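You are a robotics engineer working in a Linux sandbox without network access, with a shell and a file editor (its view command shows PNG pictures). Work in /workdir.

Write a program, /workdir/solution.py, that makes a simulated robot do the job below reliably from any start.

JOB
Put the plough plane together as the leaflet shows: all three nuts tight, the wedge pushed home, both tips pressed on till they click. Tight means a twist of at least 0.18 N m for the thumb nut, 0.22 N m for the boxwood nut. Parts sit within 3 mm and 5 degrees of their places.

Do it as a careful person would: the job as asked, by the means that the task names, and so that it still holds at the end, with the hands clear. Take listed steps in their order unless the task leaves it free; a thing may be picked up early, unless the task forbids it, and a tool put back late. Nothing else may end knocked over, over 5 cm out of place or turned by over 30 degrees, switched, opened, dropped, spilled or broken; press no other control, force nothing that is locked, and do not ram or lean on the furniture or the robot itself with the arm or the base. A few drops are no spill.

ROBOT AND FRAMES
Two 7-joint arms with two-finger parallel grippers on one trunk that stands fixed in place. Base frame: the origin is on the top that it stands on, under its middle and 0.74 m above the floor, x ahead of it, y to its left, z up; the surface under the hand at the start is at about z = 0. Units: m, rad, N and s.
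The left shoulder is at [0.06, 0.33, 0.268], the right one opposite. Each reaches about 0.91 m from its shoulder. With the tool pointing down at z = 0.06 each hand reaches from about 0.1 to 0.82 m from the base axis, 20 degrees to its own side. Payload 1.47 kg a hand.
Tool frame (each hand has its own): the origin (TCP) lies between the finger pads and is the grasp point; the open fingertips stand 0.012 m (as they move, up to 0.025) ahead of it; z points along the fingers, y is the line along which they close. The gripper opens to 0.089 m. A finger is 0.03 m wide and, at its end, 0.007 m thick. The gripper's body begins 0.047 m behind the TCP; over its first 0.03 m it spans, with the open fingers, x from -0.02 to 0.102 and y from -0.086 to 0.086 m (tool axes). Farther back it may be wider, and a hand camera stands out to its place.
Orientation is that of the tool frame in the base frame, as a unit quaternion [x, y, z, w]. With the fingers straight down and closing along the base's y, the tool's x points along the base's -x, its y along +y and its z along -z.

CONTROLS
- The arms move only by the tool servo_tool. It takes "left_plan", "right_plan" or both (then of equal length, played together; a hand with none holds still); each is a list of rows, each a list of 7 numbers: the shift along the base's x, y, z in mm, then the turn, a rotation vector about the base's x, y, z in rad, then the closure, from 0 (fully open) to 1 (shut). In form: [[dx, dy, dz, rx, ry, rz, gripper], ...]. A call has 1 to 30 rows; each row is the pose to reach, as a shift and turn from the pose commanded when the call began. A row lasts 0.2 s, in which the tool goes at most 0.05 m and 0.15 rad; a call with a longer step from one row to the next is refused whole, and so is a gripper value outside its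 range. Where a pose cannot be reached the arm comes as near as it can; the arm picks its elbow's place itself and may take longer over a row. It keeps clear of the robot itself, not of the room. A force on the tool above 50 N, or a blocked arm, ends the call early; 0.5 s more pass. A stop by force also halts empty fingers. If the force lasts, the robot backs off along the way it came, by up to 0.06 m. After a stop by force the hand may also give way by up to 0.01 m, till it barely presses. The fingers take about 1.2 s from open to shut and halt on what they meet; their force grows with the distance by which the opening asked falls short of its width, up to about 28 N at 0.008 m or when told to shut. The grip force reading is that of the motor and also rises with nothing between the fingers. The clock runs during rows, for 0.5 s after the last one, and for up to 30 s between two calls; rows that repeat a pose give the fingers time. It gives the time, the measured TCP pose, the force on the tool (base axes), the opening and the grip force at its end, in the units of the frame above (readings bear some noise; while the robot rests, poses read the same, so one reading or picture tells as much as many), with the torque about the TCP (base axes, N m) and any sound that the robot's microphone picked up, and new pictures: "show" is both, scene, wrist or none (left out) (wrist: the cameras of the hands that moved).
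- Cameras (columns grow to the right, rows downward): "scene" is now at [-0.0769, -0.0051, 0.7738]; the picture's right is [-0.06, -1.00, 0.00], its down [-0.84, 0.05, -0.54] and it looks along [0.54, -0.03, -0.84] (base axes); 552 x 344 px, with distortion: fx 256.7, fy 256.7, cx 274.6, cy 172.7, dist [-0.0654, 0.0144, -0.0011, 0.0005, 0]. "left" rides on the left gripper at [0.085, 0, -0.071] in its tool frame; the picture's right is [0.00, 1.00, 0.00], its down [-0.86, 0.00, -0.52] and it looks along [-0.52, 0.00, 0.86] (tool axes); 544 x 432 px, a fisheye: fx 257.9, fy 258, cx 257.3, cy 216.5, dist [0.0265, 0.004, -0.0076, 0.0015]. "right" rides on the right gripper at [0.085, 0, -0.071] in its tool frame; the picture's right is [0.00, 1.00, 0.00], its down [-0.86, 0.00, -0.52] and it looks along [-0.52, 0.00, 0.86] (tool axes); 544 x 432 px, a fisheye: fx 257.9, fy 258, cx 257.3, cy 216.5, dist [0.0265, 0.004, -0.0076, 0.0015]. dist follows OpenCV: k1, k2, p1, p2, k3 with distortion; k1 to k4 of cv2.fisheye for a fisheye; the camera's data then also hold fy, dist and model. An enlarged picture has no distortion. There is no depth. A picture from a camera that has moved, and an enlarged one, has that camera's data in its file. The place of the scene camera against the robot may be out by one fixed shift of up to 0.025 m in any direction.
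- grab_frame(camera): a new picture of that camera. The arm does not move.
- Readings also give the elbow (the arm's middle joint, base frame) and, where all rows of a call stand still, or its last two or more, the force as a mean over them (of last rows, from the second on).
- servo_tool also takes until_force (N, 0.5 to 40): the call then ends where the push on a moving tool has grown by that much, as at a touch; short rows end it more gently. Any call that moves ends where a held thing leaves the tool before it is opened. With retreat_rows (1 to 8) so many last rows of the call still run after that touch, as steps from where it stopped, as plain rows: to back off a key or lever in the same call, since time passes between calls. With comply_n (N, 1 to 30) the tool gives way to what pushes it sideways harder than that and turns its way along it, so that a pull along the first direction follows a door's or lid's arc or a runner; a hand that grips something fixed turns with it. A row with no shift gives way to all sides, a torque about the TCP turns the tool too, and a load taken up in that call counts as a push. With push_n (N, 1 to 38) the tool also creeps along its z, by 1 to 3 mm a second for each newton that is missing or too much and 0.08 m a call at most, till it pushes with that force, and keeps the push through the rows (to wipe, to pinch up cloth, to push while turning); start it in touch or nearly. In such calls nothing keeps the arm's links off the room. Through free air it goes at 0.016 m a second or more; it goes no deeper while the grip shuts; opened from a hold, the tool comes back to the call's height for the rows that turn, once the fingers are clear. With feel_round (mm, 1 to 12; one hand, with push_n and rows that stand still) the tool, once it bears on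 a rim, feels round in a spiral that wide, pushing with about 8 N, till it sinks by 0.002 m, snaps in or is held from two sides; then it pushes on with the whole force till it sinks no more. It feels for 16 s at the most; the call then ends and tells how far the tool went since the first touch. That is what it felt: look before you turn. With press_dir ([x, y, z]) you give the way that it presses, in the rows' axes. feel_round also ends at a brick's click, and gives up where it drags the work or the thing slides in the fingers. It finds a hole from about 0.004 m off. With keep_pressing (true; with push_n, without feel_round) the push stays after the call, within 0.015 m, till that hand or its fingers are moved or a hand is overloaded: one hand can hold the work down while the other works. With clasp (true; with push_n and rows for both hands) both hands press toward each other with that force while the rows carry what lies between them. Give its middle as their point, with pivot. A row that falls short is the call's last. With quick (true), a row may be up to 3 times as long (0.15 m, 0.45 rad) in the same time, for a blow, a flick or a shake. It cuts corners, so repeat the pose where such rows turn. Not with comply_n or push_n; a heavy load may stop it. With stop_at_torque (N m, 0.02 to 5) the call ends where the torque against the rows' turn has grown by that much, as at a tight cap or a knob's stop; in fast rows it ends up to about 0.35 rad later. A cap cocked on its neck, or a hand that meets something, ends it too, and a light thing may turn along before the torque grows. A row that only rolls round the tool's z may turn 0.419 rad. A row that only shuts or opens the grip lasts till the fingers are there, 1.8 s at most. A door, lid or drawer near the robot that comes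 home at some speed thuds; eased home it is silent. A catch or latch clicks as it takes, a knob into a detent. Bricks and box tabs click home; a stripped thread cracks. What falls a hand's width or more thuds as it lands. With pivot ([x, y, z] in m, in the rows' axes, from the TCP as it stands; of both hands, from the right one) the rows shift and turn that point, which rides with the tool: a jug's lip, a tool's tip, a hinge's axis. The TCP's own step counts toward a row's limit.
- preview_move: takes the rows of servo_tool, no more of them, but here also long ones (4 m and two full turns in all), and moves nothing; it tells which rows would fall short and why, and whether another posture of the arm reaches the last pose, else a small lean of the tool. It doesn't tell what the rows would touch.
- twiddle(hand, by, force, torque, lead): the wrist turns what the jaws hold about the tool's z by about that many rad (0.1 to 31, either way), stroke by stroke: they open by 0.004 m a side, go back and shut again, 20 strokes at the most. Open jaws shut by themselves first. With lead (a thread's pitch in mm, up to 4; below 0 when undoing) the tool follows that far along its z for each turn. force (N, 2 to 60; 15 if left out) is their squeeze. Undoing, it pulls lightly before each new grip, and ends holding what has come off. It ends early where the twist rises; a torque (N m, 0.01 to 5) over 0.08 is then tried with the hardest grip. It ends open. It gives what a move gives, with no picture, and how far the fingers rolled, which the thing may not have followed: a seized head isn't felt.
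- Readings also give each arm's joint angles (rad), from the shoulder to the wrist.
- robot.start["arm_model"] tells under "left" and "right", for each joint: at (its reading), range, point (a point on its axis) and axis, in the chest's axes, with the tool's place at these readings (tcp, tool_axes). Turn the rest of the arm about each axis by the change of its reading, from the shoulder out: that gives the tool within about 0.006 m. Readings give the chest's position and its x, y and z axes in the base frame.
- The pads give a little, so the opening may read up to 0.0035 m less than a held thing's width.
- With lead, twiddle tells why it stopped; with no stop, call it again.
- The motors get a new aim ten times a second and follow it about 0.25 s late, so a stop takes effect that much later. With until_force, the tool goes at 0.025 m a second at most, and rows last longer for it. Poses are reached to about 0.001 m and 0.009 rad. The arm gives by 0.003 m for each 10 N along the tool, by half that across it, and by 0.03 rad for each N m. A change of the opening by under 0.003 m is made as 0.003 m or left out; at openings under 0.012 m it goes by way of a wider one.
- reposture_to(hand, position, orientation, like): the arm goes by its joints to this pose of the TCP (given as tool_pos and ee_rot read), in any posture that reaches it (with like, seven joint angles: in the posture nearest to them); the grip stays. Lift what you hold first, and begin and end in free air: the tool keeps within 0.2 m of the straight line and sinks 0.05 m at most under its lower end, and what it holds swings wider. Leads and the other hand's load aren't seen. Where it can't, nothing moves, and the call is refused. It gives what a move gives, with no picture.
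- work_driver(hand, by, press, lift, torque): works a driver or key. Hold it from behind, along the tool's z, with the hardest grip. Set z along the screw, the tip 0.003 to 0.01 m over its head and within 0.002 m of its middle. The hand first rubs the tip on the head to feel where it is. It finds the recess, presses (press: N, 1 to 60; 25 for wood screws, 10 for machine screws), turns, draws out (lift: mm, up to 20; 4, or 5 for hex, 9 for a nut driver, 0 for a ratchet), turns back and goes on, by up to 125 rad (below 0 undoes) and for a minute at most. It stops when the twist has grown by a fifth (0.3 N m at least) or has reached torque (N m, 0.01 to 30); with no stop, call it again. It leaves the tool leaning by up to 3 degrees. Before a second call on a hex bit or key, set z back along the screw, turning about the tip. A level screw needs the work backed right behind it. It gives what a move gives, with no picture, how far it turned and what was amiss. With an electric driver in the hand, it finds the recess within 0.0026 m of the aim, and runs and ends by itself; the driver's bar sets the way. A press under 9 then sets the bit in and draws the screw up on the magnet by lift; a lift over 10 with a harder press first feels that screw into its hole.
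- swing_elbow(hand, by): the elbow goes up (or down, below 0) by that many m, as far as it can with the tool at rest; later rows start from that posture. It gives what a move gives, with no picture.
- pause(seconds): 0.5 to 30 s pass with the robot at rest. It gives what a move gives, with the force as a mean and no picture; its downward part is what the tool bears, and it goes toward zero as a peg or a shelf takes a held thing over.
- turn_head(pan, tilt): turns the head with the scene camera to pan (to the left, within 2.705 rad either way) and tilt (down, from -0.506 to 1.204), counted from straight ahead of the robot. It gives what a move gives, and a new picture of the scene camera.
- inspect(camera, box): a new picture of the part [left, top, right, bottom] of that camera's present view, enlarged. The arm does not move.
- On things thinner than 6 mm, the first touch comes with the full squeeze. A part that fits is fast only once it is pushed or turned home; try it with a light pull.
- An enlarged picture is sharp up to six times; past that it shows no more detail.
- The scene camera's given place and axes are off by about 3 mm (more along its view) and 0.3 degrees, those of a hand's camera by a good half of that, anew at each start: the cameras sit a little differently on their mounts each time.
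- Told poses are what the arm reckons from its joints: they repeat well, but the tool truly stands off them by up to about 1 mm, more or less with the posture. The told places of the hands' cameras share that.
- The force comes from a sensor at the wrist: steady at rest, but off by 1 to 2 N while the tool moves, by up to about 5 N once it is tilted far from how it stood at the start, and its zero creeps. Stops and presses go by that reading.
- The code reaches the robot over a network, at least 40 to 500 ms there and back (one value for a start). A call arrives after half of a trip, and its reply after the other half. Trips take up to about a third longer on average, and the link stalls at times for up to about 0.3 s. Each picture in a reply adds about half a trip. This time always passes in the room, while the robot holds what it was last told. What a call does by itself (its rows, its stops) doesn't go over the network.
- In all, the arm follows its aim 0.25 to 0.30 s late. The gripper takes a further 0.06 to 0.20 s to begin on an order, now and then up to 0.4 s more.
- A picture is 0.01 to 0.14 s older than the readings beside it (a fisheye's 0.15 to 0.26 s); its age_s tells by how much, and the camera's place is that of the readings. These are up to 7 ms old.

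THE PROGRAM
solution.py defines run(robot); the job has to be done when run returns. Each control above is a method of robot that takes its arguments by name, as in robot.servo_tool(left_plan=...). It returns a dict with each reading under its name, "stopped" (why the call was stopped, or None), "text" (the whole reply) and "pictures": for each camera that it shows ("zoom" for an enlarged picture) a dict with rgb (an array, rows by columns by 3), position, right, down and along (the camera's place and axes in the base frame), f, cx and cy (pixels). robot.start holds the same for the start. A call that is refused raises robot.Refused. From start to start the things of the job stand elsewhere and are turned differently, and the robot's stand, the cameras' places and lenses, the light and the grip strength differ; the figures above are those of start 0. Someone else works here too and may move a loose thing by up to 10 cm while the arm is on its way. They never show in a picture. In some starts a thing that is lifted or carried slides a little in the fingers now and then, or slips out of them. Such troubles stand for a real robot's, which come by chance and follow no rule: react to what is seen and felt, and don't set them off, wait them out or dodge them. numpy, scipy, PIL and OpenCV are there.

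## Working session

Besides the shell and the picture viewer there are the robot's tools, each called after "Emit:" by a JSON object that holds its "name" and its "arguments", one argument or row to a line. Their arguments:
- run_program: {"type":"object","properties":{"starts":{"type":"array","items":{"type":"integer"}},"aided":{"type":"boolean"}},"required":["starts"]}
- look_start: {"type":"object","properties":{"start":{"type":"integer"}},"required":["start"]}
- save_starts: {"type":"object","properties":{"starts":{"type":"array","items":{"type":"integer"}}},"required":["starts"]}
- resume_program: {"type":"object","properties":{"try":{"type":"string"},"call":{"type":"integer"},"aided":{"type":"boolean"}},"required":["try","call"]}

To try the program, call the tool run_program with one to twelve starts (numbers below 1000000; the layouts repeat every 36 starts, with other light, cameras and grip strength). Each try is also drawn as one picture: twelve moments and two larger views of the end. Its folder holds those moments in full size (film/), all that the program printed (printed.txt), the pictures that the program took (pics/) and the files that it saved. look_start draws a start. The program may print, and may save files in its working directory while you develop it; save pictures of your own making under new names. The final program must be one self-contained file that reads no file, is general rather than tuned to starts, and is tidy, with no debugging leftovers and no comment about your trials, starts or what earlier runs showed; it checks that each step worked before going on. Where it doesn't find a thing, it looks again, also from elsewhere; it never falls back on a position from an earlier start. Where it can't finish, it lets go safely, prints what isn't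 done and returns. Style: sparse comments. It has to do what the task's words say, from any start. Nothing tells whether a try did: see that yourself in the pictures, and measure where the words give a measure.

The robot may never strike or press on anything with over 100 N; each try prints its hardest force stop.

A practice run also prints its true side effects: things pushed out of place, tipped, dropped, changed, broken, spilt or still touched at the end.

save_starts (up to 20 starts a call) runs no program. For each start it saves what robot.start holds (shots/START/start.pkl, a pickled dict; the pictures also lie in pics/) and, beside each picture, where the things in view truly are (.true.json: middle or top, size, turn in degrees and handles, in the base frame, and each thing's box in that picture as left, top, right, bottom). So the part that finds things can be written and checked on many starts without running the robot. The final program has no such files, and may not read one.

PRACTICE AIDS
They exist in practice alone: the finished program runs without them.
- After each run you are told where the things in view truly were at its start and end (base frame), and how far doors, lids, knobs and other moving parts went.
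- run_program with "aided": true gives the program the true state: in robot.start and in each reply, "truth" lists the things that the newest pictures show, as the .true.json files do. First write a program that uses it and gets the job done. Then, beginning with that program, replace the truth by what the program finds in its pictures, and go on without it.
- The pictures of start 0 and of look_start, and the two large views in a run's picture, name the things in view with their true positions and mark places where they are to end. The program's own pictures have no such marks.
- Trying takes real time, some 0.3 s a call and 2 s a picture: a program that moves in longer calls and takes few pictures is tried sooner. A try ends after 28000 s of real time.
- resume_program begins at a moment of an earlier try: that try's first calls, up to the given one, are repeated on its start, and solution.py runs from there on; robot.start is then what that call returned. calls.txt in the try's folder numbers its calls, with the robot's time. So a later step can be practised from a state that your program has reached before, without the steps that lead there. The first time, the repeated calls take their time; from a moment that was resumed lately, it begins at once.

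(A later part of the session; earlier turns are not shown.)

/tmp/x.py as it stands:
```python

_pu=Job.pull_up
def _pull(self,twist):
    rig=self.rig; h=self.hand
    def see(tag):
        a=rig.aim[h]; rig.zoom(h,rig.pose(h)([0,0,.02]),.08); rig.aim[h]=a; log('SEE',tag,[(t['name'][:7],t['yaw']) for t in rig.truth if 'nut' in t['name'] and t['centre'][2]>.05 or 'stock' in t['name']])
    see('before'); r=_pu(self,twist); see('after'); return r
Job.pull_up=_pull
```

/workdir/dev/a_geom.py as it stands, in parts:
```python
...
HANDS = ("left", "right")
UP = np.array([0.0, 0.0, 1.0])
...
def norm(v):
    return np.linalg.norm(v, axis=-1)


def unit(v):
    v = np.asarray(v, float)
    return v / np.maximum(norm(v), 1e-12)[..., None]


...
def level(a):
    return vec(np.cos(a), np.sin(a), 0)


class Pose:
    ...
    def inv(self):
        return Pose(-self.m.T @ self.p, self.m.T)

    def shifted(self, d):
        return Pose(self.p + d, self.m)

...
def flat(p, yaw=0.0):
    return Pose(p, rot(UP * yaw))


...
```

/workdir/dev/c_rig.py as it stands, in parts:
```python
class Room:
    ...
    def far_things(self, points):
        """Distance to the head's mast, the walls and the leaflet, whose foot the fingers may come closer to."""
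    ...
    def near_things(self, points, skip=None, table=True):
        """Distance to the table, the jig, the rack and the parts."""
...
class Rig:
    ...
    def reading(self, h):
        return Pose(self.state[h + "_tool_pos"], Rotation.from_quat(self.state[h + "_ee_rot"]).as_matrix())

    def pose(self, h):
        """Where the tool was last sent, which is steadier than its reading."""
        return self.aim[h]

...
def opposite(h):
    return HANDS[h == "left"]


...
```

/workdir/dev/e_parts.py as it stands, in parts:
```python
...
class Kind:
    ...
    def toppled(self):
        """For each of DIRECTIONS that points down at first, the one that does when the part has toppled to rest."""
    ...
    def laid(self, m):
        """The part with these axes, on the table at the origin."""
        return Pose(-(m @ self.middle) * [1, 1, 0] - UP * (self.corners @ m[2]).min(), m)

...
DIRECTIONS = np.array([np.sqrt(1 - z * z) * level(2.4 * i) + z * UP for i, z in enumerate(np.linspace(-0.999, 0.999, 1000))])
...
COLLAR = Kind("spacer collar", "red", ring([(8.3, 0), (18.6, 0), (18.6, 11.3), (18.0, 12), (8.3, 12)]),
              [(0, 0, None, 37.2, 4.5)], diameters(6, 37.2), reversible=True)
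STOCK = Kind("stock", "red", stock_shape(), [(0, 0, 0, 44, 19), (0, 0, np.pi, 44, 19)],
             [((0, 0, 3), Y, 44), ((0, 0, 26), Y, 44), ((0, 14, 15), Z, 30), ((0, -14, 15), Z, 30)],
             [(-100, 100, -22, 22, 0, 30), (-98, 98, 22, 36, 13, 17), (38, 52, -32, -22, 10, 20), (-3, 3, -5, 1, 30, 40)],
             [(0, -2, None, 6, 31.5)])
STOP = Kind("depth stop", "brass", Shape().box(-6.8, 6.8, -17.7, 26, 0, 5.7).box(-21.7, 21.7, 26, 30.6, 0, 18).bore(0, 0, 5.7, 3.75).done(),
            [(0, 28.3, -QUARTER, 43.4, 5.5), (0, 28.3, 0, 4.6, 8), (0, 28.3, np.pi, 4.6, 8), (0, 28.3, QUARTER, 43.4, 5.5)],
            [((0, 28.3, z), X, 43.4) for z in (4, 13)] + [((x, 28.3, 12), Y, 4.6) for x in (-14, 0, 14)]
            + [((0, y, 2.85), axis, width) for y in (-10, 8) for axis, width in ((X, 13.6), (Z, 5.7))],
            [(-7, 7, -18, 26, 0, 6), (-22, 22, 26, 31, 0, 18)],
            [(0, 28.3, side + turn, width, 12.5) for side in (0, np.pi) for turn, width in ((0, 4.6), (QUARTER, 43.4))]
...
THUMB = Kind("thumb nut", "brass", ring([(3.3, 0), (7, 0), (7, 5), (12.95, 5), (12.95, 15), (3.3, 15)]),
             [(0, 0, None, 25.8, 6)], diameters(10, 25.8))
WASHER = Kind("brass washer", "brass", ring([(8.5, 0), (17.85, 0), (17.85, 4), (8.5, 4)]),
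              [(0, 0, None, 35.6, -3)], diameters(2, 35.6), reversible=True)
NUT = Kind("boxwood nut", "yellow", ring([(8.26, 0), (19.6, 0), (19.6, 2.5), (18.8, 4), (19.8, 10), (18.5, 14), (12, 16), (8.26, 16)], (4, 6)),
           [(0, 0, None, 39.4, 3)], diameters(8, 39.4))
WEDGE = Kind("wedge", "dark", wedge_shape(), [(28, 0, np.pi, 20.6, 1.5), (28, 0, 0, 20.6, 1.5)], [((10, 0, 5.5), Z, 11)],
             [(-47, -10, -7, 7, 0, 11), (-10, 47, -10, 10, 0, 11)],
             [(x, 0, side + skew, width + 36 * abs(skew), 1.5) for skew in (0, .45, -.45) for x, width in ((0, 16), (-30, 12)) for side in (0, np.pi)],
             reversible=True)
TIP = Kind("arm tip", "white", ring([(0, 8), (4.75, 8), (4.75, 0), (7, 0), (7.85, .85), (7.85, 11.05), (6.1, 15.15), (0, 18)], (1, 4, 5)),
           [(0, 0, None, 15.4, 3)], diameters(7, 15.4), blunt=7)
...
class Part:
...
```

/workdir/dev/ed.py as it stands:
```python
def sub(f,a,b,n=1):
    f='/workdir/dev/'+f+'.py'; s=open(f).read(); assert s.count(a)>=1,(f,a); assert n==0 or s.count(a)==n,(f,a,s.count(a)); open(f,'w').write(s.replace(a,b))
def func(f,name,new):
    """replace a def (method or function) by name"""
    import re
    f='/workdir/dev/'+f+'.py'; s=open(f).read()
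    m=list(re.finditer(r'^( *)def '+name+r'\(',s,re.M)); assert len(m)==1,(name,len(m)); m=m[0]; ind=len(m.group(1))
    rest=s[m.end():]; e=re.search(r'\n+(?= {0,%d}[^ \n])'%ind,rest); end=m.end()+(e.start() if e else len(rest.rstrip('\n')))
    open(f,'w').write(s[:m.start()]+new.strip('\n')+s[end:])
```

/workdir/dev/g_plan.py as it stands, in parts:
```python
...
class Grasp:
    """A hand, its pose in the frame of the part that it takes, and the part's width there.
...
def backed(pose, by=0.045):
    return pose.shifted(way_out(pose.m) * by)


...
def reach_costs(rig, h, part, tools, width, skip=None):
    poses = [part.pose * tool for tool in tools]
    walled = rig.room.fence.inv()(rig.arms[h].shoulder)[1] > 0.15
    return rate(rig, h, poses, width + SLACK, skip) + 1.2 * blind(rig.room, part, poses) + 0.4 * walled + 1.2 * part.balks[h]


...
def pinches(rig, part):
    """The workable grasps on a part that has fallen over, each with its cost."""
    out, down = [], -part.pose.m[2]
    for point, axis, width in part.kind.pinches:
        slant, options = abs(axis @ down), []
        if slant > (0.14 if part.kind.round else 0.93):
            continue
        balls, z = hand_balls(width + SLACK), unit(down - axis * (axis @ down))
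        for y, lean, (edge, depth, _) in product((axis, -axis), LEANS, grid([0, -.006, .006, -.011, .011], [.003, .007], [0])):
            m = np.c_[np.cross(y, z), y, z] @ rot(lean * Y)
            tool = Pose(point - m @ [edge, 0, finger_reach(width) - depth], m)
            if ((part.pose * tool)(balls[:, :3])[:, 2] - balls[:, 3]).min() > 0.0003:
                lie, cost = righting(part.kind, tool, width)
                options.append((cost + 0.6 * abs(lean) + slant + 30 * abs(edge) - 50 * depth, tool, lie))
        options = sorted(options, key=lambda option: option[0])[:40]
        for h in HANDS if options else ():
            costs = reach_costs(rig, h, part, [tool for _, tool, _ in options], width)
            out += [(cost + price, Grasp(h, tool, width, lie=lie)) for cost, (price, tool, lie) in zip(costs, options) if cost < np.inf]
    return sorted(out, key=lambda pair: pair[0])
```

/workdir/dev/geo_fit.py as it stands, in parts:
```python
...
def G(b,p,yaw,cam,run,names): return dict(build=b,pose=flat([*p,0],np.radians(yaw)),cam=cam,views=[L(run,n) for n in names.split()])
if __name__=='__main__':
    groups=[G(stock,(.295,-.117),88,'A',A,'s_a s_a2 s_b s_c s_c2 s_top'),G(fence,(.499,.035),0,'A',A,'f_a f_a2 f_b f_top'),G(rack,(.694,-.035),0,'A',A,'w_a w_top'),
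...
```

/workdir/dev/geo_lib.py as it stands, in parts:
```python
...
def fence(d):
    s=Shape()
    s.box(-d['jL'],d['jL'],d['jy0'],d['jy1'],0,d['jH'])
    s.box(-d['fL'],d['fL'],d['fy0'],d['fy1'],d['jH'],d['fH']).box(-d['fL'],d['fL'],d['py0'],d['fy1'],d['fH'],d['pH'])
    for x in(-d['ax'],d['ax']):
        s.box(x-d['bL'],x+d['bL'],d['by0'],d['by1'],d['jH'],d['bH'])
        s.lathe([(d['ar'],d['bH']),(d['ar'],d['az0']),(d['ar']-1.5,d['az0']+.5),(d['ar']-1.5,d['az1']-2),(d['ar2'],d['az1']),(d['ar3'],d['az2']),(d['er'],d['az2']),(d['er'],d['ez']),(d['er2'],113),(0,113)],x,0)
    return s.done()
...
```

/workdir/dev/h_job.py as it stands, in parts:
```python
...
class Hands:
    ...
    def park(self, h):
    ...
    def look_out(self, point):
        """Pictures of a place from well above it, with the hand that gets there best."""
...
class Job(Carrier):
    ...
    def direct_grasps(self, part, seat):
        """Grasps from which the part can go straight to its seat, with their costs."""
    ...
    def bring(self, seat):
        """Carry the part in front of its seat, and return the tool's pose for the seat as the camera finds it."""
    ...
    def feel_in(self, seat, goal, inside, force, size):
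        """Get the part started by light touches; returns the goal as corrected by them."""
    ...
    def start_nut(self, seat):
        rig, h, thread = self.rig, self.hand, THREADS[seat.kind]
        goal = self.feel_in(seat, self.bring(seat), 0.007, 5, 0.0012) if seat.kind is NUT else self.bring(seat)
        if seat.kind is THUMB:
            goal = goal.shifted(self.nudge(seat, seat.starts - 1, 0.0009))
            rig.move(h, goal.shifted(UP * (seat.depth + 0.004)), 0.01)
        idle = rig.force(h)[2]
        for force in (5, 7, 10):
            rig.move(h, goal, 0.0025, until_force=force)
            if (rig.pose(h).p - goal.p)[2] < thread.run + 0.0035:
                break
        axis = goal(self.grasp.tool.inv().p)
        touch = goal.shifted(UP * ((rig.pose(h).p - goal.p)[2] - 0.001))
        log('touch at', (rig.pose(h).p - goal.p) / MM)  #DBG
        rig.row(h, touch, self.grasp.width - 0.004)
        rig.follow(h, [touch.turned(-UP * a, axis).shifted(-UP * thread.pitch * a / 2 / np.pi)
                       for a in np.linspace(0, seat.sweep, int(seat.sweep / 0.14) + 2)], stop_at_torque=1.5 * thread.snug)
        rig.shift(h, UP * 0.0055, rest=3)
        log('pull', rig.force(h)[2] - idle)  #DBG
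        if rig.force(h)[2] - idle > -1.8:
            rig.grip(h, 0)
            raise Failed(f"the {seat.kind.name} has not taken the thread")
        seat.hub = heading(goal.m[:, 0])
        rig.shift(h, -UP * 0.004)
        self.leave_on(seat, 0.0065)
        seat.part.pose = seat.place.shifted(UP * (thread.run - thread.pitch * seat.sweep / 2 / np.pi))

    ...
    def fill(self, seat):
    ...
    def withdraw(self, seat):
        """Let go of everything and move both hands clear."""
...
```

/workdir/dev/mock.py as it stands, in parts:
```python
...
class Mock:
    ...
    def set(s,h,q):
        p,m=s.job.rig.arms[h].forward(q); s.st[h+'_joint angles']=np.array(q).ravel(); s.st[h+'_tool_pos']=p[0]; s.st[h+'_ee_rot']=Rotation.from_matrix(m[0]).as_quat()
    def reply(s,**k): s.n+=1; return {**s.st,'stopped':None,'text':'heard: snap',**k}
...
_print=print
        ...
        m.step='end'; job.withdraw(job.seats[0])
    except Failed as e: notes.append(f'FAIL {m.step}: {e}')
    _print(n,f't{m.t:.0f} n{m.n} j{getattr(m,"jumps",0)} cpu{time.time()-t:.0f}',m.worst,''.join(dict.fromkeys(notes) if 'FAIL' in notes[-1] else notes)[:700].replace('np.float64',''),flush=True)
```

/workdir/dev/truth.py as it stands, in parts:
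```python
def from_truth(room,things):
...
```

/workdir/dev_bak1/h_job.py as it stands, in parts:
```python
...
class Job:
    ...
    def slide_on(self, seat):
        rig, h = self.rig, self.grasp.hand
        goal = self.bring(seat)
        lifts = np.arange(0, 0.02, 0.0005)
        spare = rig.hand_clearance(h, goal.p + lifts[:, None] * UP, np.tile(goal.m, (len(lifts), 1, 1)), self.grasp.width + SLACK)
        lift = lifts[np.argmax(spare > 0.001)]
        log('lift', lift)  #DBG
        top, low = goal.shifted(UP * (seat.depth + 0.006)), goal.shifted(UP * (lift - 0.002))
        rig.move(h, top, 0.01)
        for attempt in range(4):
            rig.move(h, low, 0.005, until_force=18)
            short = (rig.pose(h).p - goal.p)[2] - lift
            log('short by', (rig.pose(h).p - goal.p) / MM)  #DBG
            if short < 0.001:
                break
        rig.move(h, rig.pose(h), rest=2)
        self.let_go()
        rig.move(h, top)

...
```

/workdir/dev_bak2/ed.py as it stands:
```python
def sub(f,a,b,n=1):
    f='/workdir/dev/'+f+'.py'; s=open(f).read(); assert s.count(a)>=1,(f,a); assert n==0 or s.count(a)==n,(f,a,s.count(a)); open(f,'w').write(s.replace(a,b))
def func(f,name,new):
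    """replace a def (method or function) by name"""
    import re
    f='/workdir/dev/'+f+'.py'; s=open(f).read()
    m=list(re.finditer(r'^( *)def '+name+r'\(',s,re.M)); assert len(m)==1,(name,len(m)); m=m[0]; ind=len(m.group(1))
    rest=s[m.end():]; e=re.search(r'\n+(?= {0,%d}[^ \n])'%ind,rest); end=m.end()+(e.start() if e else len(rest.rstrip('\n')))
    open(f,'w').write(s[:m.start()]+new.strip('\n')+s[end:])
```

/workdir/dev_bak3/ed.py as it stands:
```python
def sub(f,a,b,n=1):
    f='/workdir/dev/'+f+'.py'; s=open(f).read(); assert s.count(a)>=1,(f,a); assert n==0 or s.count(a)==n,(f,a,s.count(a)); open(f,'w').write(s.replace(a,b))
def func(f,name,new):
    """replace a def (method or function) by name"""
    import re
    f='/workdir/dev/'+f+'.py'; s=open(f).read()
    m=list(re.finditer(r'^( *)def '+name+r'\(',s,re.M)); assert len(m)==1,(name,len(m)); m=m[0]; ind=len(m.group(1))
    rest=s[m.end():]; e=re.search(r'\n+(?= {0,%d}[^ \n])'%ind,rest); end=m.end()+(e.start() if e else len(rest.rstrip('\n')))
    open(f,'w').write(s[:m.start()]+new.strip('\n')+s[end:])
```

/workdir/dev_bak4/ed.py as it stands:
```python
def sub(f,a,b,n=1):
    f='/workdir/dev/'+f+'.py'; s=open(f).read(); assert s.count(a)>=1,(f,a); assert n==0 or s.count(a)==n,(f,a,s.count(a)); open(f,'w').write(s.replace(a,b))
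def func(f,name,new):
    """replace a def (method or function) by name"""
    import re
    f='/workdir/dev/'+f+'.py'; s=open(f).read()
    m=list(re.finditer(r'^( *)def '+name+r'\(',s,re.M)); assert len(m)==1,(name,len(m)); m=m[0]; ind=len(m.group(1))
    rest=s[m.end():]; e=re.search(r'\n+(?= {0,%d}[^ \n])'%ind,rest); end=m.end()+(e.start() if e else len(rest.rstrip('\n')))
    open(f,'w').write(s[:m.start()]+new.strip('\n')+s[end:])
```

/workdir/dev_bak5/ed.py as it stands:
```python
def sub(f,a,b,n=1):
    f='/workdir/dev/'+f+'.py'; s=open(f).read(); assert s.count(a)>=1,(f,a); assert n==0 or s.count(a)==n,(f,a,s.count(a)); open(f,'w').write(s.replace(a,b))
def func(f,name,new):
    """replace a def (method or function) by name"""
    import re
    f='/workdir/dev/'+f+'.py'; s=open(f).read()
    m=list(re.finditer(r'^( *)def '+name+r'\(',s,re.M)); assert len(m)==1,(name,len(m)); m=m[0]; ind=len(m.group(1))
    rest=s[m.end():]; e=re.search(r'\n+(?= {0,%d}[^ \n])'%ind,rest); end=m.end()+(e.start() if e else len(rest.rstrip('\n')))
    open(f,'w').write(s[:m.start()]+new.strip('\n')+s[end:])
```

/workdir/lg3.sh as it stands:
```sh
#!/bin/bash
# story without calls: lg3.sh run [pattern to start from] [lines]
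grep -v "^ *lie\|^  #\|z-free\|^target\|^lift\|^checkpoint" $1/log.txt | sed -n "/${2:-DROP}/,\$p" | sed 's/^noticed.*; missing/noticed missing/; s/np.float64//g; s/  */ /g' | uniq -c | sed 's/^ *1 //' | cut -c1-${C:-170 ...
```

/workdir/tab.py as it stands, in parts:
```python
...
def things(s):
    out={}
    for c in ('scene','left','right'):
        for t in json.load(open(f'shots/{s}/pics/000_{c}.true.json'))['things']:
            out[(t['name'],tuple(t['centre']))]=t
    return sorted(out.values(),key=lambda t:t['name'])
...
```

```bash
cd /workdir && cat > dev/fuzz.py <<'E'
"""Kinematic dry run of recoveries: python3 dev/fuzz.py [-v] from to   (each number seeds one fallen part)"""
import sys
ARGS=[int(x) for x in sys.argv[1:] if x[0]!='-']; sys.argv=[x for x in sys.argv if x[0]=='-' or x.endswith('.py')]
exec(open('/workdir/dev/mock.py').read())
def settle(part,rng):
    k=part.kind; d=-part.pose.m[2]; i=np.argmax(DIRECTIONS@unit(d+rng.normal(0,.05,3))); t=k.toppled[i]
    if k.round: t=norm(t[:2])*unit(d*[1,1,0]+1e-9)+t[2]*UP
    if t[2]<-.9: return flat(part.middle*[1,1,0],part.pose.yaw)*k.laid(np.eye(3))
    m=part.pose.m@Rotation.align_vectors([d],[t])[0].as_matrix()
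    return k.laid(m).shifted(part.middle*[1,1,0])
def case(seed):
    rng=np.random.default_rng(seed); n=int(rng.integers(1,36)); i=int(rng.choice([0,1,2,3,3,4,4,5,6,7,8,9,10,10,11,11]))
    m=Mock(n); job=m.job=Job(m); room=job.room; from_truth(room,things(n))
    for h in HANDS: m.set(h,m.st[h+'_joint angles']); job.rig.aim[h]=job.rig.reading(h)
    for s in job.seats[:i+1]:
        p=min((p for p in room.parts if p.kind is s.kind and not p.fitted),key=lambda p:norm(p.pose.p-room.fence.p))
        if s is not job.seats[i]: p.pose=s.place=room.fence*s.pose; p.fitted=True; s.part=p
    seat=job.seats[i]; a,b=p.pose.p*[1,1,0],room.fence(seat.pose.p)*[1,1,0]
    for k in range(200):
        spot=a+rng.uniform(0,.8)*(b-a)+level(rng.uniform(0,7))*rng.exponential(.07 if p.kind.round else .03)
        rests=p.kind.falls if p.kind.falls and p.kind not in(WASHER,COLLAR) else [p.kind.laid(np.eye(3))]
        x=flat(spot,rng.uniform(0,7))*rests[rng.integers(len(rests))]; c=x(p.kind.corners)
        if room.near_things(c,p,False).min()>.002 and room.far_things(c).min()>.005 and min(norm(x.p-job.rig.arms[h].shoulder*[1,1,0]) for h in HANDS)>.14 and norm(x.p)<.9 and x.p[0]>.08: p.pose=x; break
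    room.parts=[q for q in room.parts if q is p or q.fitted or q.kind is not p.kind]
    gone=[]
    def forget(part): room.parts.remove(part); gone.append(part)
    def search(near=None,kind=None):
        if near is not None:
            try: job.look_out(near)
            except Failed as e: m.notes.append(f'<look: {e}>')
        for q in gone: room.parts.append(Part(q.kind,settle(q,rng) if q.pose.tilt>.05 else q.pose))
        gone.clear()
    room.forget,job.search=forget,search
    return m,job,seat,p,n
if __name__=='__main__':
  for seed in range(*ARGS):
    m,job,seat,p,n=case(seed); notes=m.notes; t=time.time(); head=f'{seed} L{n} {p.kind.name} {p.pose.p[:2]} f{job.room.fence.inv()(p.pose.p)[:2]} tilt {p.pose.tilt:.1f}'
    f0=job.shelve; job.shelve=lambda kind:(notes.append('F'+kind.name[:2]*(kind.name!=m.step)),f0(kind))
    def print(*a,**k):
        if str(a[0]).startswith('With'): notes.append(f'<{a[0].split(":")[1]} {[f.name for f in traceback.extract_tb(sys.exc_info()[2])][1:]}>')
        else: _print(*a,**k)
    try:
        m.step='park'; job.park(opposite(job.free_hand)); job.park(job.free_hand); m.step=seat.kind.name
        job.fill(seat); m.step='end'; job.withdraw(seat)
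    except Failed as e: notes.append(f'FAIL {m.step}: {e}')
    _print(head,f't{m.t:.0f} cpu{time.time()-t:.0f}',m.worst[0],''.join(dict.fromkeys(notes) if notes and 'FAIL' in notes[-1] else notes)[:400].replace('np.float64',''),flush=True)
E
export OMP_NUM_THREADS=1 OPENBLAS_NUM_THREADS=1; (timeout 560 python3 dev/fuzz.py 0 60 > /tmp/fz0.txt 2>&1 &) ; timeout 560 python3 dev/fuzz.py 60 120 > /tmp/fz1.txt 2>&1; sleep 5; cat /tmp/fz0.txt /tmp/fz1.txt | wc -l; cat /tmp/fz0.txt /tmp/fz1.txt | grep "<\|FAIL\|SHORT\|Error" | cut -c1-330
```

```text
104
1 L17 brass washer [0.81 0.34] f[0.31 0.3 ] tilt 0.0 t34 cpu177 0.046 < the left arm has no clear way. ['pick', 'take', 'go', 'go']>FAIL brass washer: the brass washer could not be fitted
20 L32 depth stop [ 0.33 -0.06] f[0.17 0.02] tilt 1.6 t81 cpu13 0.079 F< the left arm has no clear way. ['pick', '<lambda>', 'shelve', 'put_down', 'go', 'go']>F
23 L2 wedge [ 0.53 -0.08] f[-0.13  0.05] tilt 1.6 t71 cpu5 0.15 < the wedge lies where no hand can get at it. ['pick', 'lose']>FAIL wedge: the wedge could not be fitted
25 L18 stock [0.84 0.11] f[-0.34 -0.15] tilt 1.6 t70 cpu11 0.168 < the stock lies where no hand can get at it. ['pick', 'lose']>FAIL stock: the stock could not be fitted
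36 L14 stock [ 0.67 -0.01] f[-0.22 -0.03] tilt 0.5 t71 cpu8 0.177 < the stock lies where no hand can get at it. ['pick', 'lose']>FAIL stock: the stock could not be fitted
64 L18 arm tip [ 0.34 -0.05] f[0.16 0.02] tilt 1.6 t77 cpu11 0.04 F< the left arm has no clear way. ['pick', '<lambda>', 'shelve', 'put_down', 'go', 'go']>F
69 L2 boxwood nut [0.38 0.03] f[ 0.02 -0.06] tilt 1.3 t153 cpu17 0.003 < the boxwood nut lies where no hand can get at it. ['pick', 'lose']>FF
84 L23 wedge [0.45 0.02] f[ 0.05 -0.06] tilt 1.6 t70 cpu4 0.161 < the wedge lies where no hand can get at it. ['pick', 'lose']>FAIL wedge: the wedge could not be fitted
102 L16 stock [ 0.72 -0.01] f[-0.22 -0.03] tilt 1.6 t78 cpu15 0.094 F< the left arm has no clear way. ['pick', '<lambda>', 'shelve', 'put_down', 'go', 'go']>F
115 L22 wedge [0.51 0.03] f[-0.01 -0.06] tilt 1.6 t70 cpu6 0.169 < the wedge lies where no hand can get at it. ['pick', 'lose']>FAIL wedge: the wedge could not be fitted
116 L9 stock [0.71 0.1 ] f[-0.21 -0.13] tilt 0.5 t86 cpu14 0.071 F< the left arm has no clear way. ['pick', '<lambda>', 'shelve', 'put_down', 'go', 'go']>F
```

```bash
cd /workdir && python3 - <<'E'
exec(open('dev/ed.py').read())
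sub('g_plan','''        options = sorted(options, key=lambda option: option[0])[:40]
        for h in HANDS if options else ():
            costs = reach_costs(rig, h, part, [tool for _, tool, _ in options], width)
            out += [(cost + price, Grasp(h, tool, width, lie=lie)) for cost, (price, tool, lie) in zip(costs, options) if cost < np.inf]
''','''        options, known = sorted(options, key=lambda option: option[0]), len(out)
        while options and len(out) == known:
            batch, options = options[:40], options[40:]
            for h in HANDS:
                costs = reach_costs(rig, h, part, [tool for _, tool, _ in batch], width)
                out += [(cost + price, Grasp(h, tool, width, lie=lie)) for cost, (price, tool, lie) in zip(costs, batch) if cost < np.inf]
''')
E
export OMP_NUM_THREADS=1 OPENBLAS_NUM_THREADS=1; for s in 23 84 115 25 36 69; do python3 dev/fuzz.py $s $((s+1)); done
cat > /tmp/c.py <<'E'
import sys; sys.argv=['x.py']
__name__='no'
exec(open('/workdir/dev/fuzz.py').read())
for k in (COLLAR,STOCK,STOP,THUMB,WASHER,NUT,WEDGE,TIP): print(k.name,[(-x.m[2]).round(2).tolist() for x in k.falls])
m,job,seat,p,n=case(1); rig=job.rig
job.park(opposite(job.free_hand)); job.park(job.free_hand)
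D=job.direct_grasps(p,seat); print([(round(c,2),g.hand,g.stance) for c,g in D[:10]],len(D),job.room.leaflet.p,job.room.fence.p,job.room.fence.yaw)
g=D[0][1]; why(rig,g.hand,backed(p.pose*g.tool),[p.pose*g.tool])
E
python3 /tmp/c.py
```

```text
23 L2 wedge [ 0.53 -0.08] f[-0.13  0.05] tilt 1.6 t71 cpu5 0.15 < the wedge lies where no hand can get at it. ['pick', 'lose']>FAIL wedge: the wedge could not be fitted
84 L23 wedge [0.45 0.02] f[ 0.05 -0.06] tilt 1.6 t88 cpu6 0.038 F
115 L22 wedge [0.51 0.03] f[-0.01 -0.06] tilt 1.6 t70 cpu5 0.169 < the wedge lies where no hand can get at it. ['pick', 'lose']>FAIL wedge: the wedge could not be fitted
25 L18 stock [0.84 0.11] f[-0.34 -0.15] tilt 1.6 t78 cpu9 0.08 F
36 L14 stock [ 0.67 -0.01] f[-0.22 -0.03] tilt 0.5 t125 cpu35 0.038 FFF
69 L2 boxwood nut [0.38 0.03] f[ 0.02 -0.06] tilt 1.3 t153 cpu18 0.003 < the boxwood nut lies where no hand can get at it. ['pick', 'lose']>FF
spacer collar [[1.0, -0.0, 0.0]]
stock [[-0.0, 0.42, 0.91], [-0.0, -0.5, 0.87], [-0.07, -1.0, 0.0], [0.0, 0.54, -0.84]]
depth stop [[0.0, -0.27, 0.96], [-0.0, 1.0, -0.0], [0.95, -0.32, -0.0], [-0.95, -0.32, -0.0]]
thumb nut [[1.0, -0.0, 0.0], [0.0, -0.0, 1.0], [0.64, -0.0, -0.77]]
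brass washer [[1.0, -0.0, -0.0]]
boxwood nut [[0.0, -0.0, 1.0], [1.0, -0.0, -0.02], [0.95, -0.0, 0.31]]
wedge [[-0.07, -1.0, 0.0], [-0.07, 1.0, -0.01]]
arm tip [[1.0, -0.0, -0.0], [0.0, -0.0, 1.0]]
[(np.float64(2.43), 'left', (0, -0.25, 0))] 1 [0.5  0.25 0.  ] [0.5  0.04 0.  ] 0.0
  here [0.39 0.33 0.44] [-0.14 -0.43  0.09  1.84  0.04  1.72 -0.04] goal [0.8  0.33 0.07] yaw -2.27 tilt 0.25 now [0.05]
   0.05 [0.39 0.33 0.44] [0.8  0.33 0.07] rise 0.046 fall True
     sw 0 [ 0.05  1.07  0.    0.89 -0.23  1.04 -2.11] way 0.057 sweep -0.023 fall -0.002
     sw 0.45 [-0.15  1.12  0.45  0.86 -0.67  1.12 -1.96] way 0.057 sweep -0.017 fall -0.024
     sw -0.45 [ 0.26  1.12 -0.45  0.89  0.23  1.04 -2.29] way 0.057 sweep -0.029 fall -0.002
     sw 0.9 [-0.29  1.24  0.9   0.83 -1.11  1.27 -1.86] way 0.057 sweep -0.046 fall -0.071
   0.14 [0.39 0.33 0.44] [0.82 0.33 0.15] rise 0.046 fall True
     sw 0 [ 0.03  1.02  0.    0.77 -0.14  1.13 -2.58] way 0.134 sweep 0.0 fall -0.002
     sw 0.45 [-0.14  1.06  0.45  0.75 -0.56  1.19 -2.45] way 0.134 sweep 0.01 fall -0.012
     sw -0.45 [ 0.21  1.06 -0.45  0.77  0.3   1.15 -2.73] way 0.134 sweep -0.013 fall -0.002
     sw 0.9 [-0.27  1.17  0.9   0.72 -0.99  1.31 -2.35] way 0.134 sweep -0.023 fall -0.061
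   0.22 [0.39 0.33 0.44] [0.8  0.32 0.23] rise 0.046 fall True
     sw 0 [ 0.05  0.9   0.    0.76 -0.1   1.25 -2.72] way 0.214 sweep 0.028 fall -0.002
     sw 0.45 [-0.13  0.94  0.45  0.74 -0.49  1.3  -2.6 ] way 0.213 sweep 0.024 fall -0.006
     sw -0.45 [ 0.23  0.94 -0.45  0.75  0.29  1.27 -2.85] way 0.213 sweep 0.023 fall -0.002
     sw 0.9 [-0.26  1.04  0.9   0.71 -0.89  1.4  -2.5 ] way 0.214 sweep 0.021 fall -0.055
```

```bash
cd /workdir && python3 - <<'E'
exec(open('dev/ed.py').read())
sub('e_parts','''(28, 0, 0, 20.6, 1.5)], [((10, 0, 5.5), Z, 11)],
''','''(28, 0, 0, 20.6, 1.5)], [((x, 0, 5.5), Z, 11) for x in (10, 37, -25)],
''')
E
grep -n "== pick boxwood" runs/042_start191/log.txt | head; awk '/== pick boxwood/{c++} c>=1' runs/042_start191/log.txt | grep -v "^ *lie\|z-free" | sed 's/np.float64//g' | cut -c1-200 | sed -n 1,150p | grep -v "stop_at_torque=0.1 \|servo left_plan=1[0-9] p\|servo right_plan=1[0-9] p" | head -90
```

```text
335:== pick boxwood nut [0.44 0.12 0.00] [(np.float64(0.0), 'left', (0, 0)), (np.float64(0.01), 'left', (0, 0))]
381:== pick boxwood nut [ 0.33 -0.15 -0.00] [(np.float64(0.0), 'left', (0, 0)), (np.float64(0.01), 'left', (0, 0))]
== pick boxwood nut [0.44 0.12 0.00] [((0.0), 'left', (0, 0)), ((0.01), 'left', (0, 0))]
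  #189 t391.1 r776 servo left_plan=8 p[0.4383,0.1169,0.072] F[0.2,-0.2,0.6] T[0.02,0.04,-0.01] w0.0437 g0.1
  #190 t392.6 r777 servo left_plan=1 p[0.4381,0.1164,0.0714] F[0.1,0.1,0.7] T[-0.04,0.02,-0.01] w0.0476 g0.0
look boxwood nut [ 0.63 -0.96  0.00] -0.0 0.68 tilt 0.0 [boxwo truth-seen [-0.24  0.48 -0.00] tilt 0]
  #192 t395.5 r782 servo left_plan=6 until_force=6 p[0.4389,0.1163,0.0275] F[-0.2,-0.5,0.9] T[0.04,-0.03,-0.01] w0.0476 g0.0
  #193 t397.6 r785 servo left_plan=1 p[0.4388,0.1162,0.0279] F[-0.2,0.2,0.7] T[-0.04,-0.02,-0.01] w0.0398 g27.5
  #194 t403.4 r795 servo left_plan=23 p[0.558,-0.035,0.1645] F[0.2,0.4,0.4] T[-0.07,0.03,-0.02] w0.0398 g27.9
held [ 1.32 -0.33  0.34] -0.0 0.62 free [ 0.25 -0.05  0.18] [-0.33  0.53  0.00] 0.62
target [0.68 1.05 0.00] 0.0 0.83
  #196 t405.1 r801 servo left_plan=2 p[0.5602,-0.0348,0.1447] F[0.2,0.1,0.3] T[-0.03,0.03,-0.01] w0.0398 g27.8
  #197 t406.9 r804 servo left_plan=5 until_force=5 p[0.5603,-0.0349,0.1327] F[0.2,-0.1,0.2] T[-0.01,0.04,0.0] w0.0398 g27.9
feel 0 in by 7.0
  #198 t408.3 r807 servo left_plan=9 until_force=5 p[0.5603,-0.0347,0.1301] F[0.2,-0.1,0.2] T[0.01,0.04,-0.01] w0.0398 g27.5 stopped in row 4 (left hand): the force on the tool changed by as much as w
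  #199 t410.3 r813 servo left_plan=8 until_force=7 p[0.5602,-0.0351,0.1222] F[-0.2,-0.1,1.3] T[-0.02,-0.01,-0.02] w0.0398 g27.5 stopped in row 6 (left hand): the force on the tool changed by as much a
touch at [ 0.00  0.00 11.66]
  #200 t415.2 r830 servo left_plan=21 stop_at_torque=0.15000000000000002 p[0.5591,-0.0334,0.1213] F[0.7,-2.3,3.2] T[-0.01,0.12,-0.02] w0.0398 g10.2
  #201 t419.6 r845 servo left_plan=18 stop_at_torque=0.15000000000000002 p[0.5602,-0.0343,0.1208] F[-1.7,-1.9,3.6] T[0.0,0.01,0.02] w0.0398 g9.9
  #202 t421.1 r849 servo left_plan=4 p[0.5599,-0.0335,0.1227] F[-2.5,-0.5,-5.2] T[0.02,0.05,0.01] w0.0398 g9.6
pull -5.4
  #203 t422.0 r852 servo left_plan=1 p[0.5613,-0.034,0.1208] F[-1.8,-0.2,-1.0] T[0.08,0.02,0.03] w0.0398 g9.7
  #204 t423.2 r854 servo left_plan=1 p[0.5615,-0.034,0.121] F[-0.1,0.2,0.8] T[-0.05,0.0,-0.02] w0.046 g0.0
  #219 t482.8 r1002 servo left_plan=5 p[0.5595,-0.0346,0.1113] F[0.0,-0.2,0.4] T[0.01,0.01,-0.02] w0.046 g0.0
  #220 t484.1 r1005 servo left_plan=1 p[0.5598,-0.0346,0.1113] F[0.6,0.0,0.9] T[0.0,0.02,-0.03] w0.0394 g28.3
  #221 t485.1 r1007 servo left_plan=1 p[0.5598,-0.0346,0.1113] F[0.6,0.1,1.0] T[0.01,-0.01,-0.03] w0.0394 g28.3
  #222 t486.6 r1011 servo left_plan=11 stop_at_torque=0.31 p[0.5598,-0.0348,0.1113] F[0.2,0.3,0.6] T[0.02,0.0,-0.22] w0.0394 g28.1 stopped in row 4 (left hand): the torque grew by the amount asked; th
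  #223 t487.7 r1013 servo left_plan=1 p[0.5598,-0.0348,0.1112] F[0.1,-0.2,0.3] T[0.01,0.03,-0.02] w0.046 g0.0
  #224 t488.7 r1014 servo left_plan=1 p[0.5598,-0.0344,0.1503] F[0.1,0.0,0.2] T[-0.01,0.05,-0.02] w0.046 g0.1
target [ 1.37 -1.39  0.00] 0.0 0.79
gap boxwood nut [-0.17 -0.08  0.93] 0.59 [boxwo truth-seen [-2.16  0.62 -0.93] tilt 0] 
checkpoint 8 after call 225
== pick boxwood nut [ 0.33 -0.15 -0.00] [((0.0), 'left', (0, 0)), ((0.01), 'left', (0, 0))]
  #226 t494.7 r1021 servo left_plan=22 p[0.3451,-0.1397,0.1697] F[0.0,0.0,0.7] T[-0.02,0.01,-0.01] w0.046 g0.1
  #227 t496.4 r1022 servo left_plan=5 p[0.3245,-0.1497,0.071] F[-0.3,0.1,0.7] T[-0.03,-0.03,-0.02] w0.046 g0.0
look boxwood nut [ 2.35 -0.40  0.00] 0.0 0.6 tilt 0.0 [boxwo truth-seen [-0.80 -0.53 -0.00] tilt 0]
  #229 t499.3 r1026 servo left_plan=6 until_force=6 p[0.3271,-0.1497,0.0267] F[0.2,-0.1,0.4] T[-0.03,0.02,-0.01] w0.046 g0.0
  #230 t501.3 r1028 servo left_plan=1 p[0.3271,-0.1496,0.0269] F[0.2,-0.2,0.5] T[-0.01,0.02,-0.01] w0.0394 g26.5
  #231 t506.8 r1035 servo left_plan=23 p[0.4332,-0.0396,0.1796] F[0.1,-0.1,0.0] T[-0.01,0.03,-0.02] w0.0394 g27.0
  #232 t508.2 r1037 servo left_plan=2 p[0.4381,-0.0342,0.1638] F[0.0,-0.4,0.6] T[0.04,0.01,-0.02] w0.0394 g26.6
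held [ 1.91 -0.21  0.95] 0.0 0.59 free [0.41 0.03 0.30] [ 0.21  0.81 -0.00] 0.63
target [ 0.57 -0.92  0.00] -0.0 0.79
  #234 t510.1 r1041 servo left_plan=3 p[0.4397,-0.0371,0.1433] F[0.0,-0.4,0.3] T[0.04,0.01,-0.01] w0.0394 g27.4
  #235 t511.9 r1043 servo left_plan=5 until_force=5 p[0.4401,-0.0368,0.1312] F[0.3,-0.2,0.2] T[0.0,0.05,-0.02] w0.0394 g26.9
feel 0 in by 7.0
  #236 t513.3 r1046 servo left_plan=9 until_force=5 p[0.4402,-0.0367,0.1292] F[0.0,0.7,0.6] T[-0.04,0.03,-0.01] w0.0394 g26.9 stopped in row 4 (left hand): the force on the tool changed by as much as 
  #237 t514.8 r1053 servo left_plan=8 until_force=7 p[0.4404,-0.0369,0.1292] F[-0.2,0.3,0.4] T[-0.06,-0.01,-0.01] w0.0394 g27.4 stopped in row 3 (left hand): the force on the tool changed by as much a
  #238 t516.2 r1057 servo left_plan=8 until_force=10 p[0.4404,-0.037,0.1288] F[-0.8,0.4,0.5] T[-0.04,-0.05,-0.02] w0.0394 g27.0 stopped in row 4 (left hand): the force on the tool changed by as much a
touch at [ 0.00  0.00 18.78]
  #239 t521.2 r1069 servo left_plan=21 stop_at_torque=0.15000000000000002 p[0.4385,-0.0337,0.1268] F[-0.2,-0.5,0.6] T[-0.02,0.01,-0.01] w0.0394 g9.4
  #240 t525.5 r1082 servo left_plan=18 stop_at_torque=0.15000000000000002 p[0.4416,-0.0354,0.1266] F[-0.2,0.1,0.7] T[-0.04,0.04,-0.02] w0.0394 g9.4
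  #241 t527.1 r1085 servo left_plan=4 p[0.4414,-0.0362,0.1317] F[-0.1,-0.3,0.2] T[0.03,-0.02,-0.02] w0.0394 g9.7
pull 0.0
  #242 t528.2 r1087 servo left_plan=1 p[0.4413,-0.0362,0.1316] F[-0.1,-0.4,0.2] T[0.03,0.0,-0.01] w0.0394 g26.4
FAILED the boxwood nut has not taken the thread ['start_nut:2046']
  #243 t529.4 r1089 servo left_plan=2 p[0.4413,-0.0355,0.149] F[0.0,-0.2,0.3] T[0.0,0.01,-0.02] w0.0394 g26.5
  #244 t534.8 r1096 servo left_plan=22 p[0.4406,-0.0365,0.1861] F[0.4,-0.2,0.5] T[0.0,0.06,0.0] w0.0394 g27.1
  #245 t539.5 r1104 servo left_plan=20 p[0.4396,-0.0356,0.1636] F[0.0,-0.4,0.5] T[0.02,-0.01,-0.01] w0.0394 g26.7
held [-0.74  0.09 -0.85] 0.0 0.44 free [1.64 0.00 1.41] [ 0.17  3.59 -0.01] 0.63
target [1.28 0.02 0.00] -0.0 0.8
  #247 t541.4 r1109 servo left_plan=2 p[0.4403,-0.0362,0.1436] F[0.4,0.1,0.7] T[-0.04,0.05,0.0] w0.0394 g27.3
  #248 t543.0 r1111 servo left_plan=4 until_force=5 p[0.4404,-0.0361,0.1314] F[0.0,0.0,0.5] T[-0.02,0.01,-0.02] w0.0394 g26.4
feel 0 in by 7.0
  #249 t544.3 r1113 servo left_plan=9 until_force=5 p[0.4406,-0.0359,0.1301] F[-0.1,0.7,1.2] T[-0.01,0.06,-0.01] w0.0394 g26.6 stopped in row 3 (left hand): the force on the tool changed by as much as
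  #250 t545.8 r1117 servo left_plan=9 until_force=7 p[0.4407,-0.0359,0.1301] F[0.1,0.4,1.4] T[0.01,0.07,-0.01] w0.0394 g26.8 stopped in row 4 (left hand): the force on the tool changed by as much as w
  #251 t547.4 r1121 servo left_plan=9 until_force=10 p[0.4407,-0.0355,0.1293] F[-0.3,0.3,0.9] T[0.02,0.03,-0.01] w0.0394 g26.6 stopped in row 4 (left hand): the force on the tool changed by as much as
touch at [ 0.00  0.00 19.74]
  #252 t552.4 r1137 servo left_plan=21 stop_at_torque=0.15000000000000002 p[0.4393,-0.0339,0.1276] F[0.7,-1.4,0.2] T[0.03,0.02,-0.02] w0.0394 g9.4
  #253 t556.7 r1150 servo left_plan=18 stop_at_torque=0.15000000000000002 p[0.4408,-0.0347,0.1265] F[-1.2,1.4,1.0] T[0.01,0.1,-0.01] w0.0394 g9.5
  #254 t558.3 r1153 servo left_plan=4 p[0.4409,-0.0348,0.1328] F[0.6,0.1,0.1] T[-0.04,0.09,-0.01] w0.0394 g9.4
pull -0.4
  #255 t559.6 r1154 servo left_plan=1 p[0.4408,-0.0346,0.1326] F[0.3,-0.1,0.4] T[-0.02,0.06,-0.01] w0.0394 g27.1
FAILED the boxwood nut has not taken the thread ['start_nut:2046']
  #256 t560.7 r1156 servo left_plan=2 p[0.4412,-0.0349,0.1485] F[0.2,-0.1,0.2] T[-0.02,0.05,-0.01] w0.0394 g26.1
  #257 t566.1 r1162 servo left_plan=22 p[0.4404,-0.0355,0.1853] F[0.2,-0.1,0.8] T[-0.03,0.03,-0.02] w0.0394 g26.5
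  #258 t570.9 r1169 servo left_plan=20 p[0.4387,-0.0361,0.1631] F[-0.1,-0.1,0.3] T[0.01,-0.01,0.0] w0.0394 g26.3
held [-0.40 -0.11 -0.60] -0.0 0.55 free [0.96 0.01 0.67] [0.24 1.97 0.00] 0.61
target [ 1.16  1.93 -0.00] 0.0 0.86
  #260 t572.8 r1174 servo left_plan=2 p[0.4404,-0.0327,0.1444] F[0.2,-0.2,1.0] T[0.02,0.03,-0.01] w0.0394 g26.2
  #261 t574.5 r1177 servo left_plan=5 until_force=5 p[0.4405,-0.0326,0.1324] F[0.4,-0.4,0.8] T[0.04,0.07,-0.02] w0.0394 g26.5
feel 0 in by 7.0
  #262 t576.7 r1182 servo left_plan=9 until_force=5 p[0.4403,-0.0336,0.1211] F[0.5,-0.7,1.7] T[-0.01,0.04,-0.02] w0.0394 g27.0 stopped in row 7 (left hand): the force on the tool changed by as much as
touch at [ 0.00  0.00 10.91]
  #263 t581.7 r1201 servo left_plan=21 stop_at_torque=0.15000000000000002 p[0.4401,-0.0326,0.1206] F[0.7,-3.8,1.9] T[-0.15,-0.02,0.01] w0.0394 g9.3
  #264 t586.0 r1214 servo left_plan=18 stop_at_torque=0.15000000000000002 p[0.4398,-0.0332,0.1193] F[-1.4,-2.2,3.9] T[0.03,0.08,0.02] w0.0394 g9.8
  #265 t587.5 r1219 servo left_plan=4 p[0.4412,-0.0322,0.1228] F[1.5,-1.0,-4.1] T[-0.01,0.11,-0.03] w0.0394 g9.2
pull -4.9
  #266 t588.5 r1223 servo left_plan=1 p[0.4402,-0.0331,0.1199] F[-1.5,-0.8,-0.8] T[0.04,0.07,-0.02] w0.0394 g9.7
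  #267 t590.2 r1225 servo left_plan=1 p[0.4409,-0.0324,0.1203] F[0.4,-0.1,0.4] T[-0.01,0.06,-0.02] w0.0456 g0.2
  #268 t591.1 r1226 servo left_plan=1 p[0.44,-0.032,0.1198] F[0.4,-0.4,0.8] T[0.02,0.07,-0.02] w0.0456 g0.2
  #283 t651.2 r1384 servo left_plan=6 p[0.4398,-0.0349,0.1108] F[0.1,-0.3,0.7] T[0.03,0.03,-0.01] w0.0456 g0.0
  #284 t653.0 r1389 servo left_plan=1 p[0.44,-0.035,0.111] F[0.0,-0.4,1.0] T[0.05,0.01,-0.03] w0.0402 g26.7
```

```bash
cd /workdir && python3 - <<'E'
exec(open('dev/ed.py').read())
sub('h_job','''        goal = self.feel_in(seat, self.bring(seat), 0.007, 5, 0.0012) if seat.kind is NUT else self.bring(seat)
        if seat.kind is THUMB:
            goal = goal.shifted''','''        goal = self.bring(seat)
        if seat.kind is NUT:
            goal = self.feel_in(seat, goal, 0.017, 6, 0.0012)
        else:
            goal = goal.shifted''')
E
grep -h "touch at" runs/04[0-2]_*/log.txt | awk '{print $NF}' | tr -d ']' | sort -n | tr '\n' ' '; echo; grep -h "^held" -B0 runs/04[0-2]_*/log.txt | head -0
C=200 ./lg3.sh runs/042_start192 "== pick boxwood" 24; grep -n "not caught" -B8 runs/042_start192/log.txt | cut -c1-220 | tail -22
```

```text
5.09 5.09 5.27 5.46 5.65 5.84 6.21 6.59 6.78 6.78 6.97 7.16 7.16 7.16 7.35 7.35 7.53 7.72 7.72 10.15 10.34 10.34 10.34 10.53 10.53 10.72 10.72 10.72 10.72 10.88 10.91 11.09 11.24 11.28 11.28 11.36 11.36 11.47 11.47 11.47 11.47 11.66 11.66 11.66 11.66 11.66 11.77 11.85 11.98 12.03 12.03 12.11 12.22 12.22 12.22 18.62 18.78 19.74 
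== pick boxwood nut [ 0.42 0.08 -0.00] [((0.0), 'left', (0, 0)), ((0.0), 'left', (0, 0))]
look boxwood nut [ 1.23 -2.51 0.00] 0.0 0.68 tilt 0.0 [boxwo truth-seen [-0.12 -0.35 -0.00] tilt 0]
 TRUTH new boxwood nut [501.00 87.00 8.00] yaw 164.0 tilt 0
FAILED the boxwood nut was not caught by the fingers ['pick:1840', 'take:1677', 'lose:1597']
noticed missing []
== pick boxwood nut [0.50 0.09 0.00] [((0.0), 'left', (0, 0)), ((0.01), 'left', (0, 0))]
look boxwood nut [-0.64 0.08 0.00] -0.0 0.56 tilt 0.0 [boxwo truth-seen [-0.04 -0.96 -0.00] tilt 0]
held [-0.55 -0.08 -0.12] 0.0 0.55 free [ 0.22 -0.03 0.17] [-0.21 0.24 0.00] 0.55
feel 0 in by 7.0
touch at [ 0.00 0.00 10.34]
pull -5.2
gap boxwood nut [0.00 0.00 0.88] 0.51 [boxwo truth-seen [-0.54 -1.73 -0.88] tilt 0] 
== pick boxwood nut [ 0.33 -0.07 0.00] [((0.0), 'left', (0, 0)), ((0.0), 'left', (0, 0))]
look boxwood nut [-0.30 0.60 -0.00] -0.0 0.56 tilt 0.0 [boxwo truth-seen [-0.73 -0.98 -0.00] tilt 0]
held [ 1.76 -0.14 1.73] -0.0 0.59 free [-0.14 -0.04 -0.11] [-0.22 -0.28 -0.00] 0.57
feel 0 in by 7.0
touch at [ 0.00 0.00 12.22]
pull -5.7
gap boxwood nut [-0.11 0.01 0.86] 0.52 [boxwo truth-seen [-0.93 -0.56 -0.86] tilt 0] 
== pick wedge [ 0.50 -0.15 -0.00] [((1.56), 'right', (0, -0.006)), ((1.65), 'left', (0, -0.006))]
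look wedge [-0.05 -2.06 0.00] 0.28 0.84 tilt 0.0 [wedge truth-seen [0.27 0.97 0.50] tilt 0]
DROP at [ 0.47 -0.08 0.17] fence frame [0.03 0.04 0.17]
 TRUTH new wedge [ 439.00 -213.00 6.00] yaw 137.0 tilt 180
FAILED the part slipped out of the fingers ['enter_wedge:2114', '_bring:2365', 'bring:1898', 'go:1487', 'travel:1043', '_follow:2356', 'grip:870', 'servo:845', 'check_hold:850']
494-  #252 t524.6 r1085 servo left_plan=7 p[0.4152,0.0765,0.0715] F[-0.5,-0.2,-0.1] T[0.03,-0.07,-0.01] w0.0433 g0.0
495-  #253 t526.1 r1086 servo left_plan=1 p[0.4152,0.0764,0.0717] F[-0.4,-0.2,0.0] T[0.03,-0.06,-0.01] w0.0472 g0.0
496-look boxwood nut [ 1.23 -2.51  0.00] 0.0 0.68 tilt 0.0 [boxwo truth-seen [-0.12 -0.35 -0.00] tilt 0]
497-    TRUTH new boxwood nut [501.00  87.00   8.00] yaw 164.0 tilt 0
498-  #255 t528.9 r1089 servo left_plan=6 until_force=6 p[0.4173,0.0737,0.0276] F[-0.7,-0.3,0.0] T[0.05,-0.11,-0.01] w0.0472 g0.1
499-  #256 t530.6 r1091 servo left_plan=1 p[0.417,0.0736,0.0275] F[-0.6,-0.2,-0.2] T[0.04,-0.09,0.0] w0.0 g21.9
500-  #257 t532.3 r1093 servo left_plan=1 p[0.4171,0.0736,0.0275] F[-0.6,-0.2,-0.2] T[0.03,-0.08,-0.01] w0.0472 g0.1
501-  #258 t533.4 r1094 servo left_plan=2 p[0.4167,0.0742,0.0718] F[-0.6,-0.4,0.1] T[0.06,-0.1,0.0] w0.0472 g0.0
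502:FAILED the boxwood nut was not caught by the fingers ['pick:1840', 'take:1677', 'lose:1597']
```

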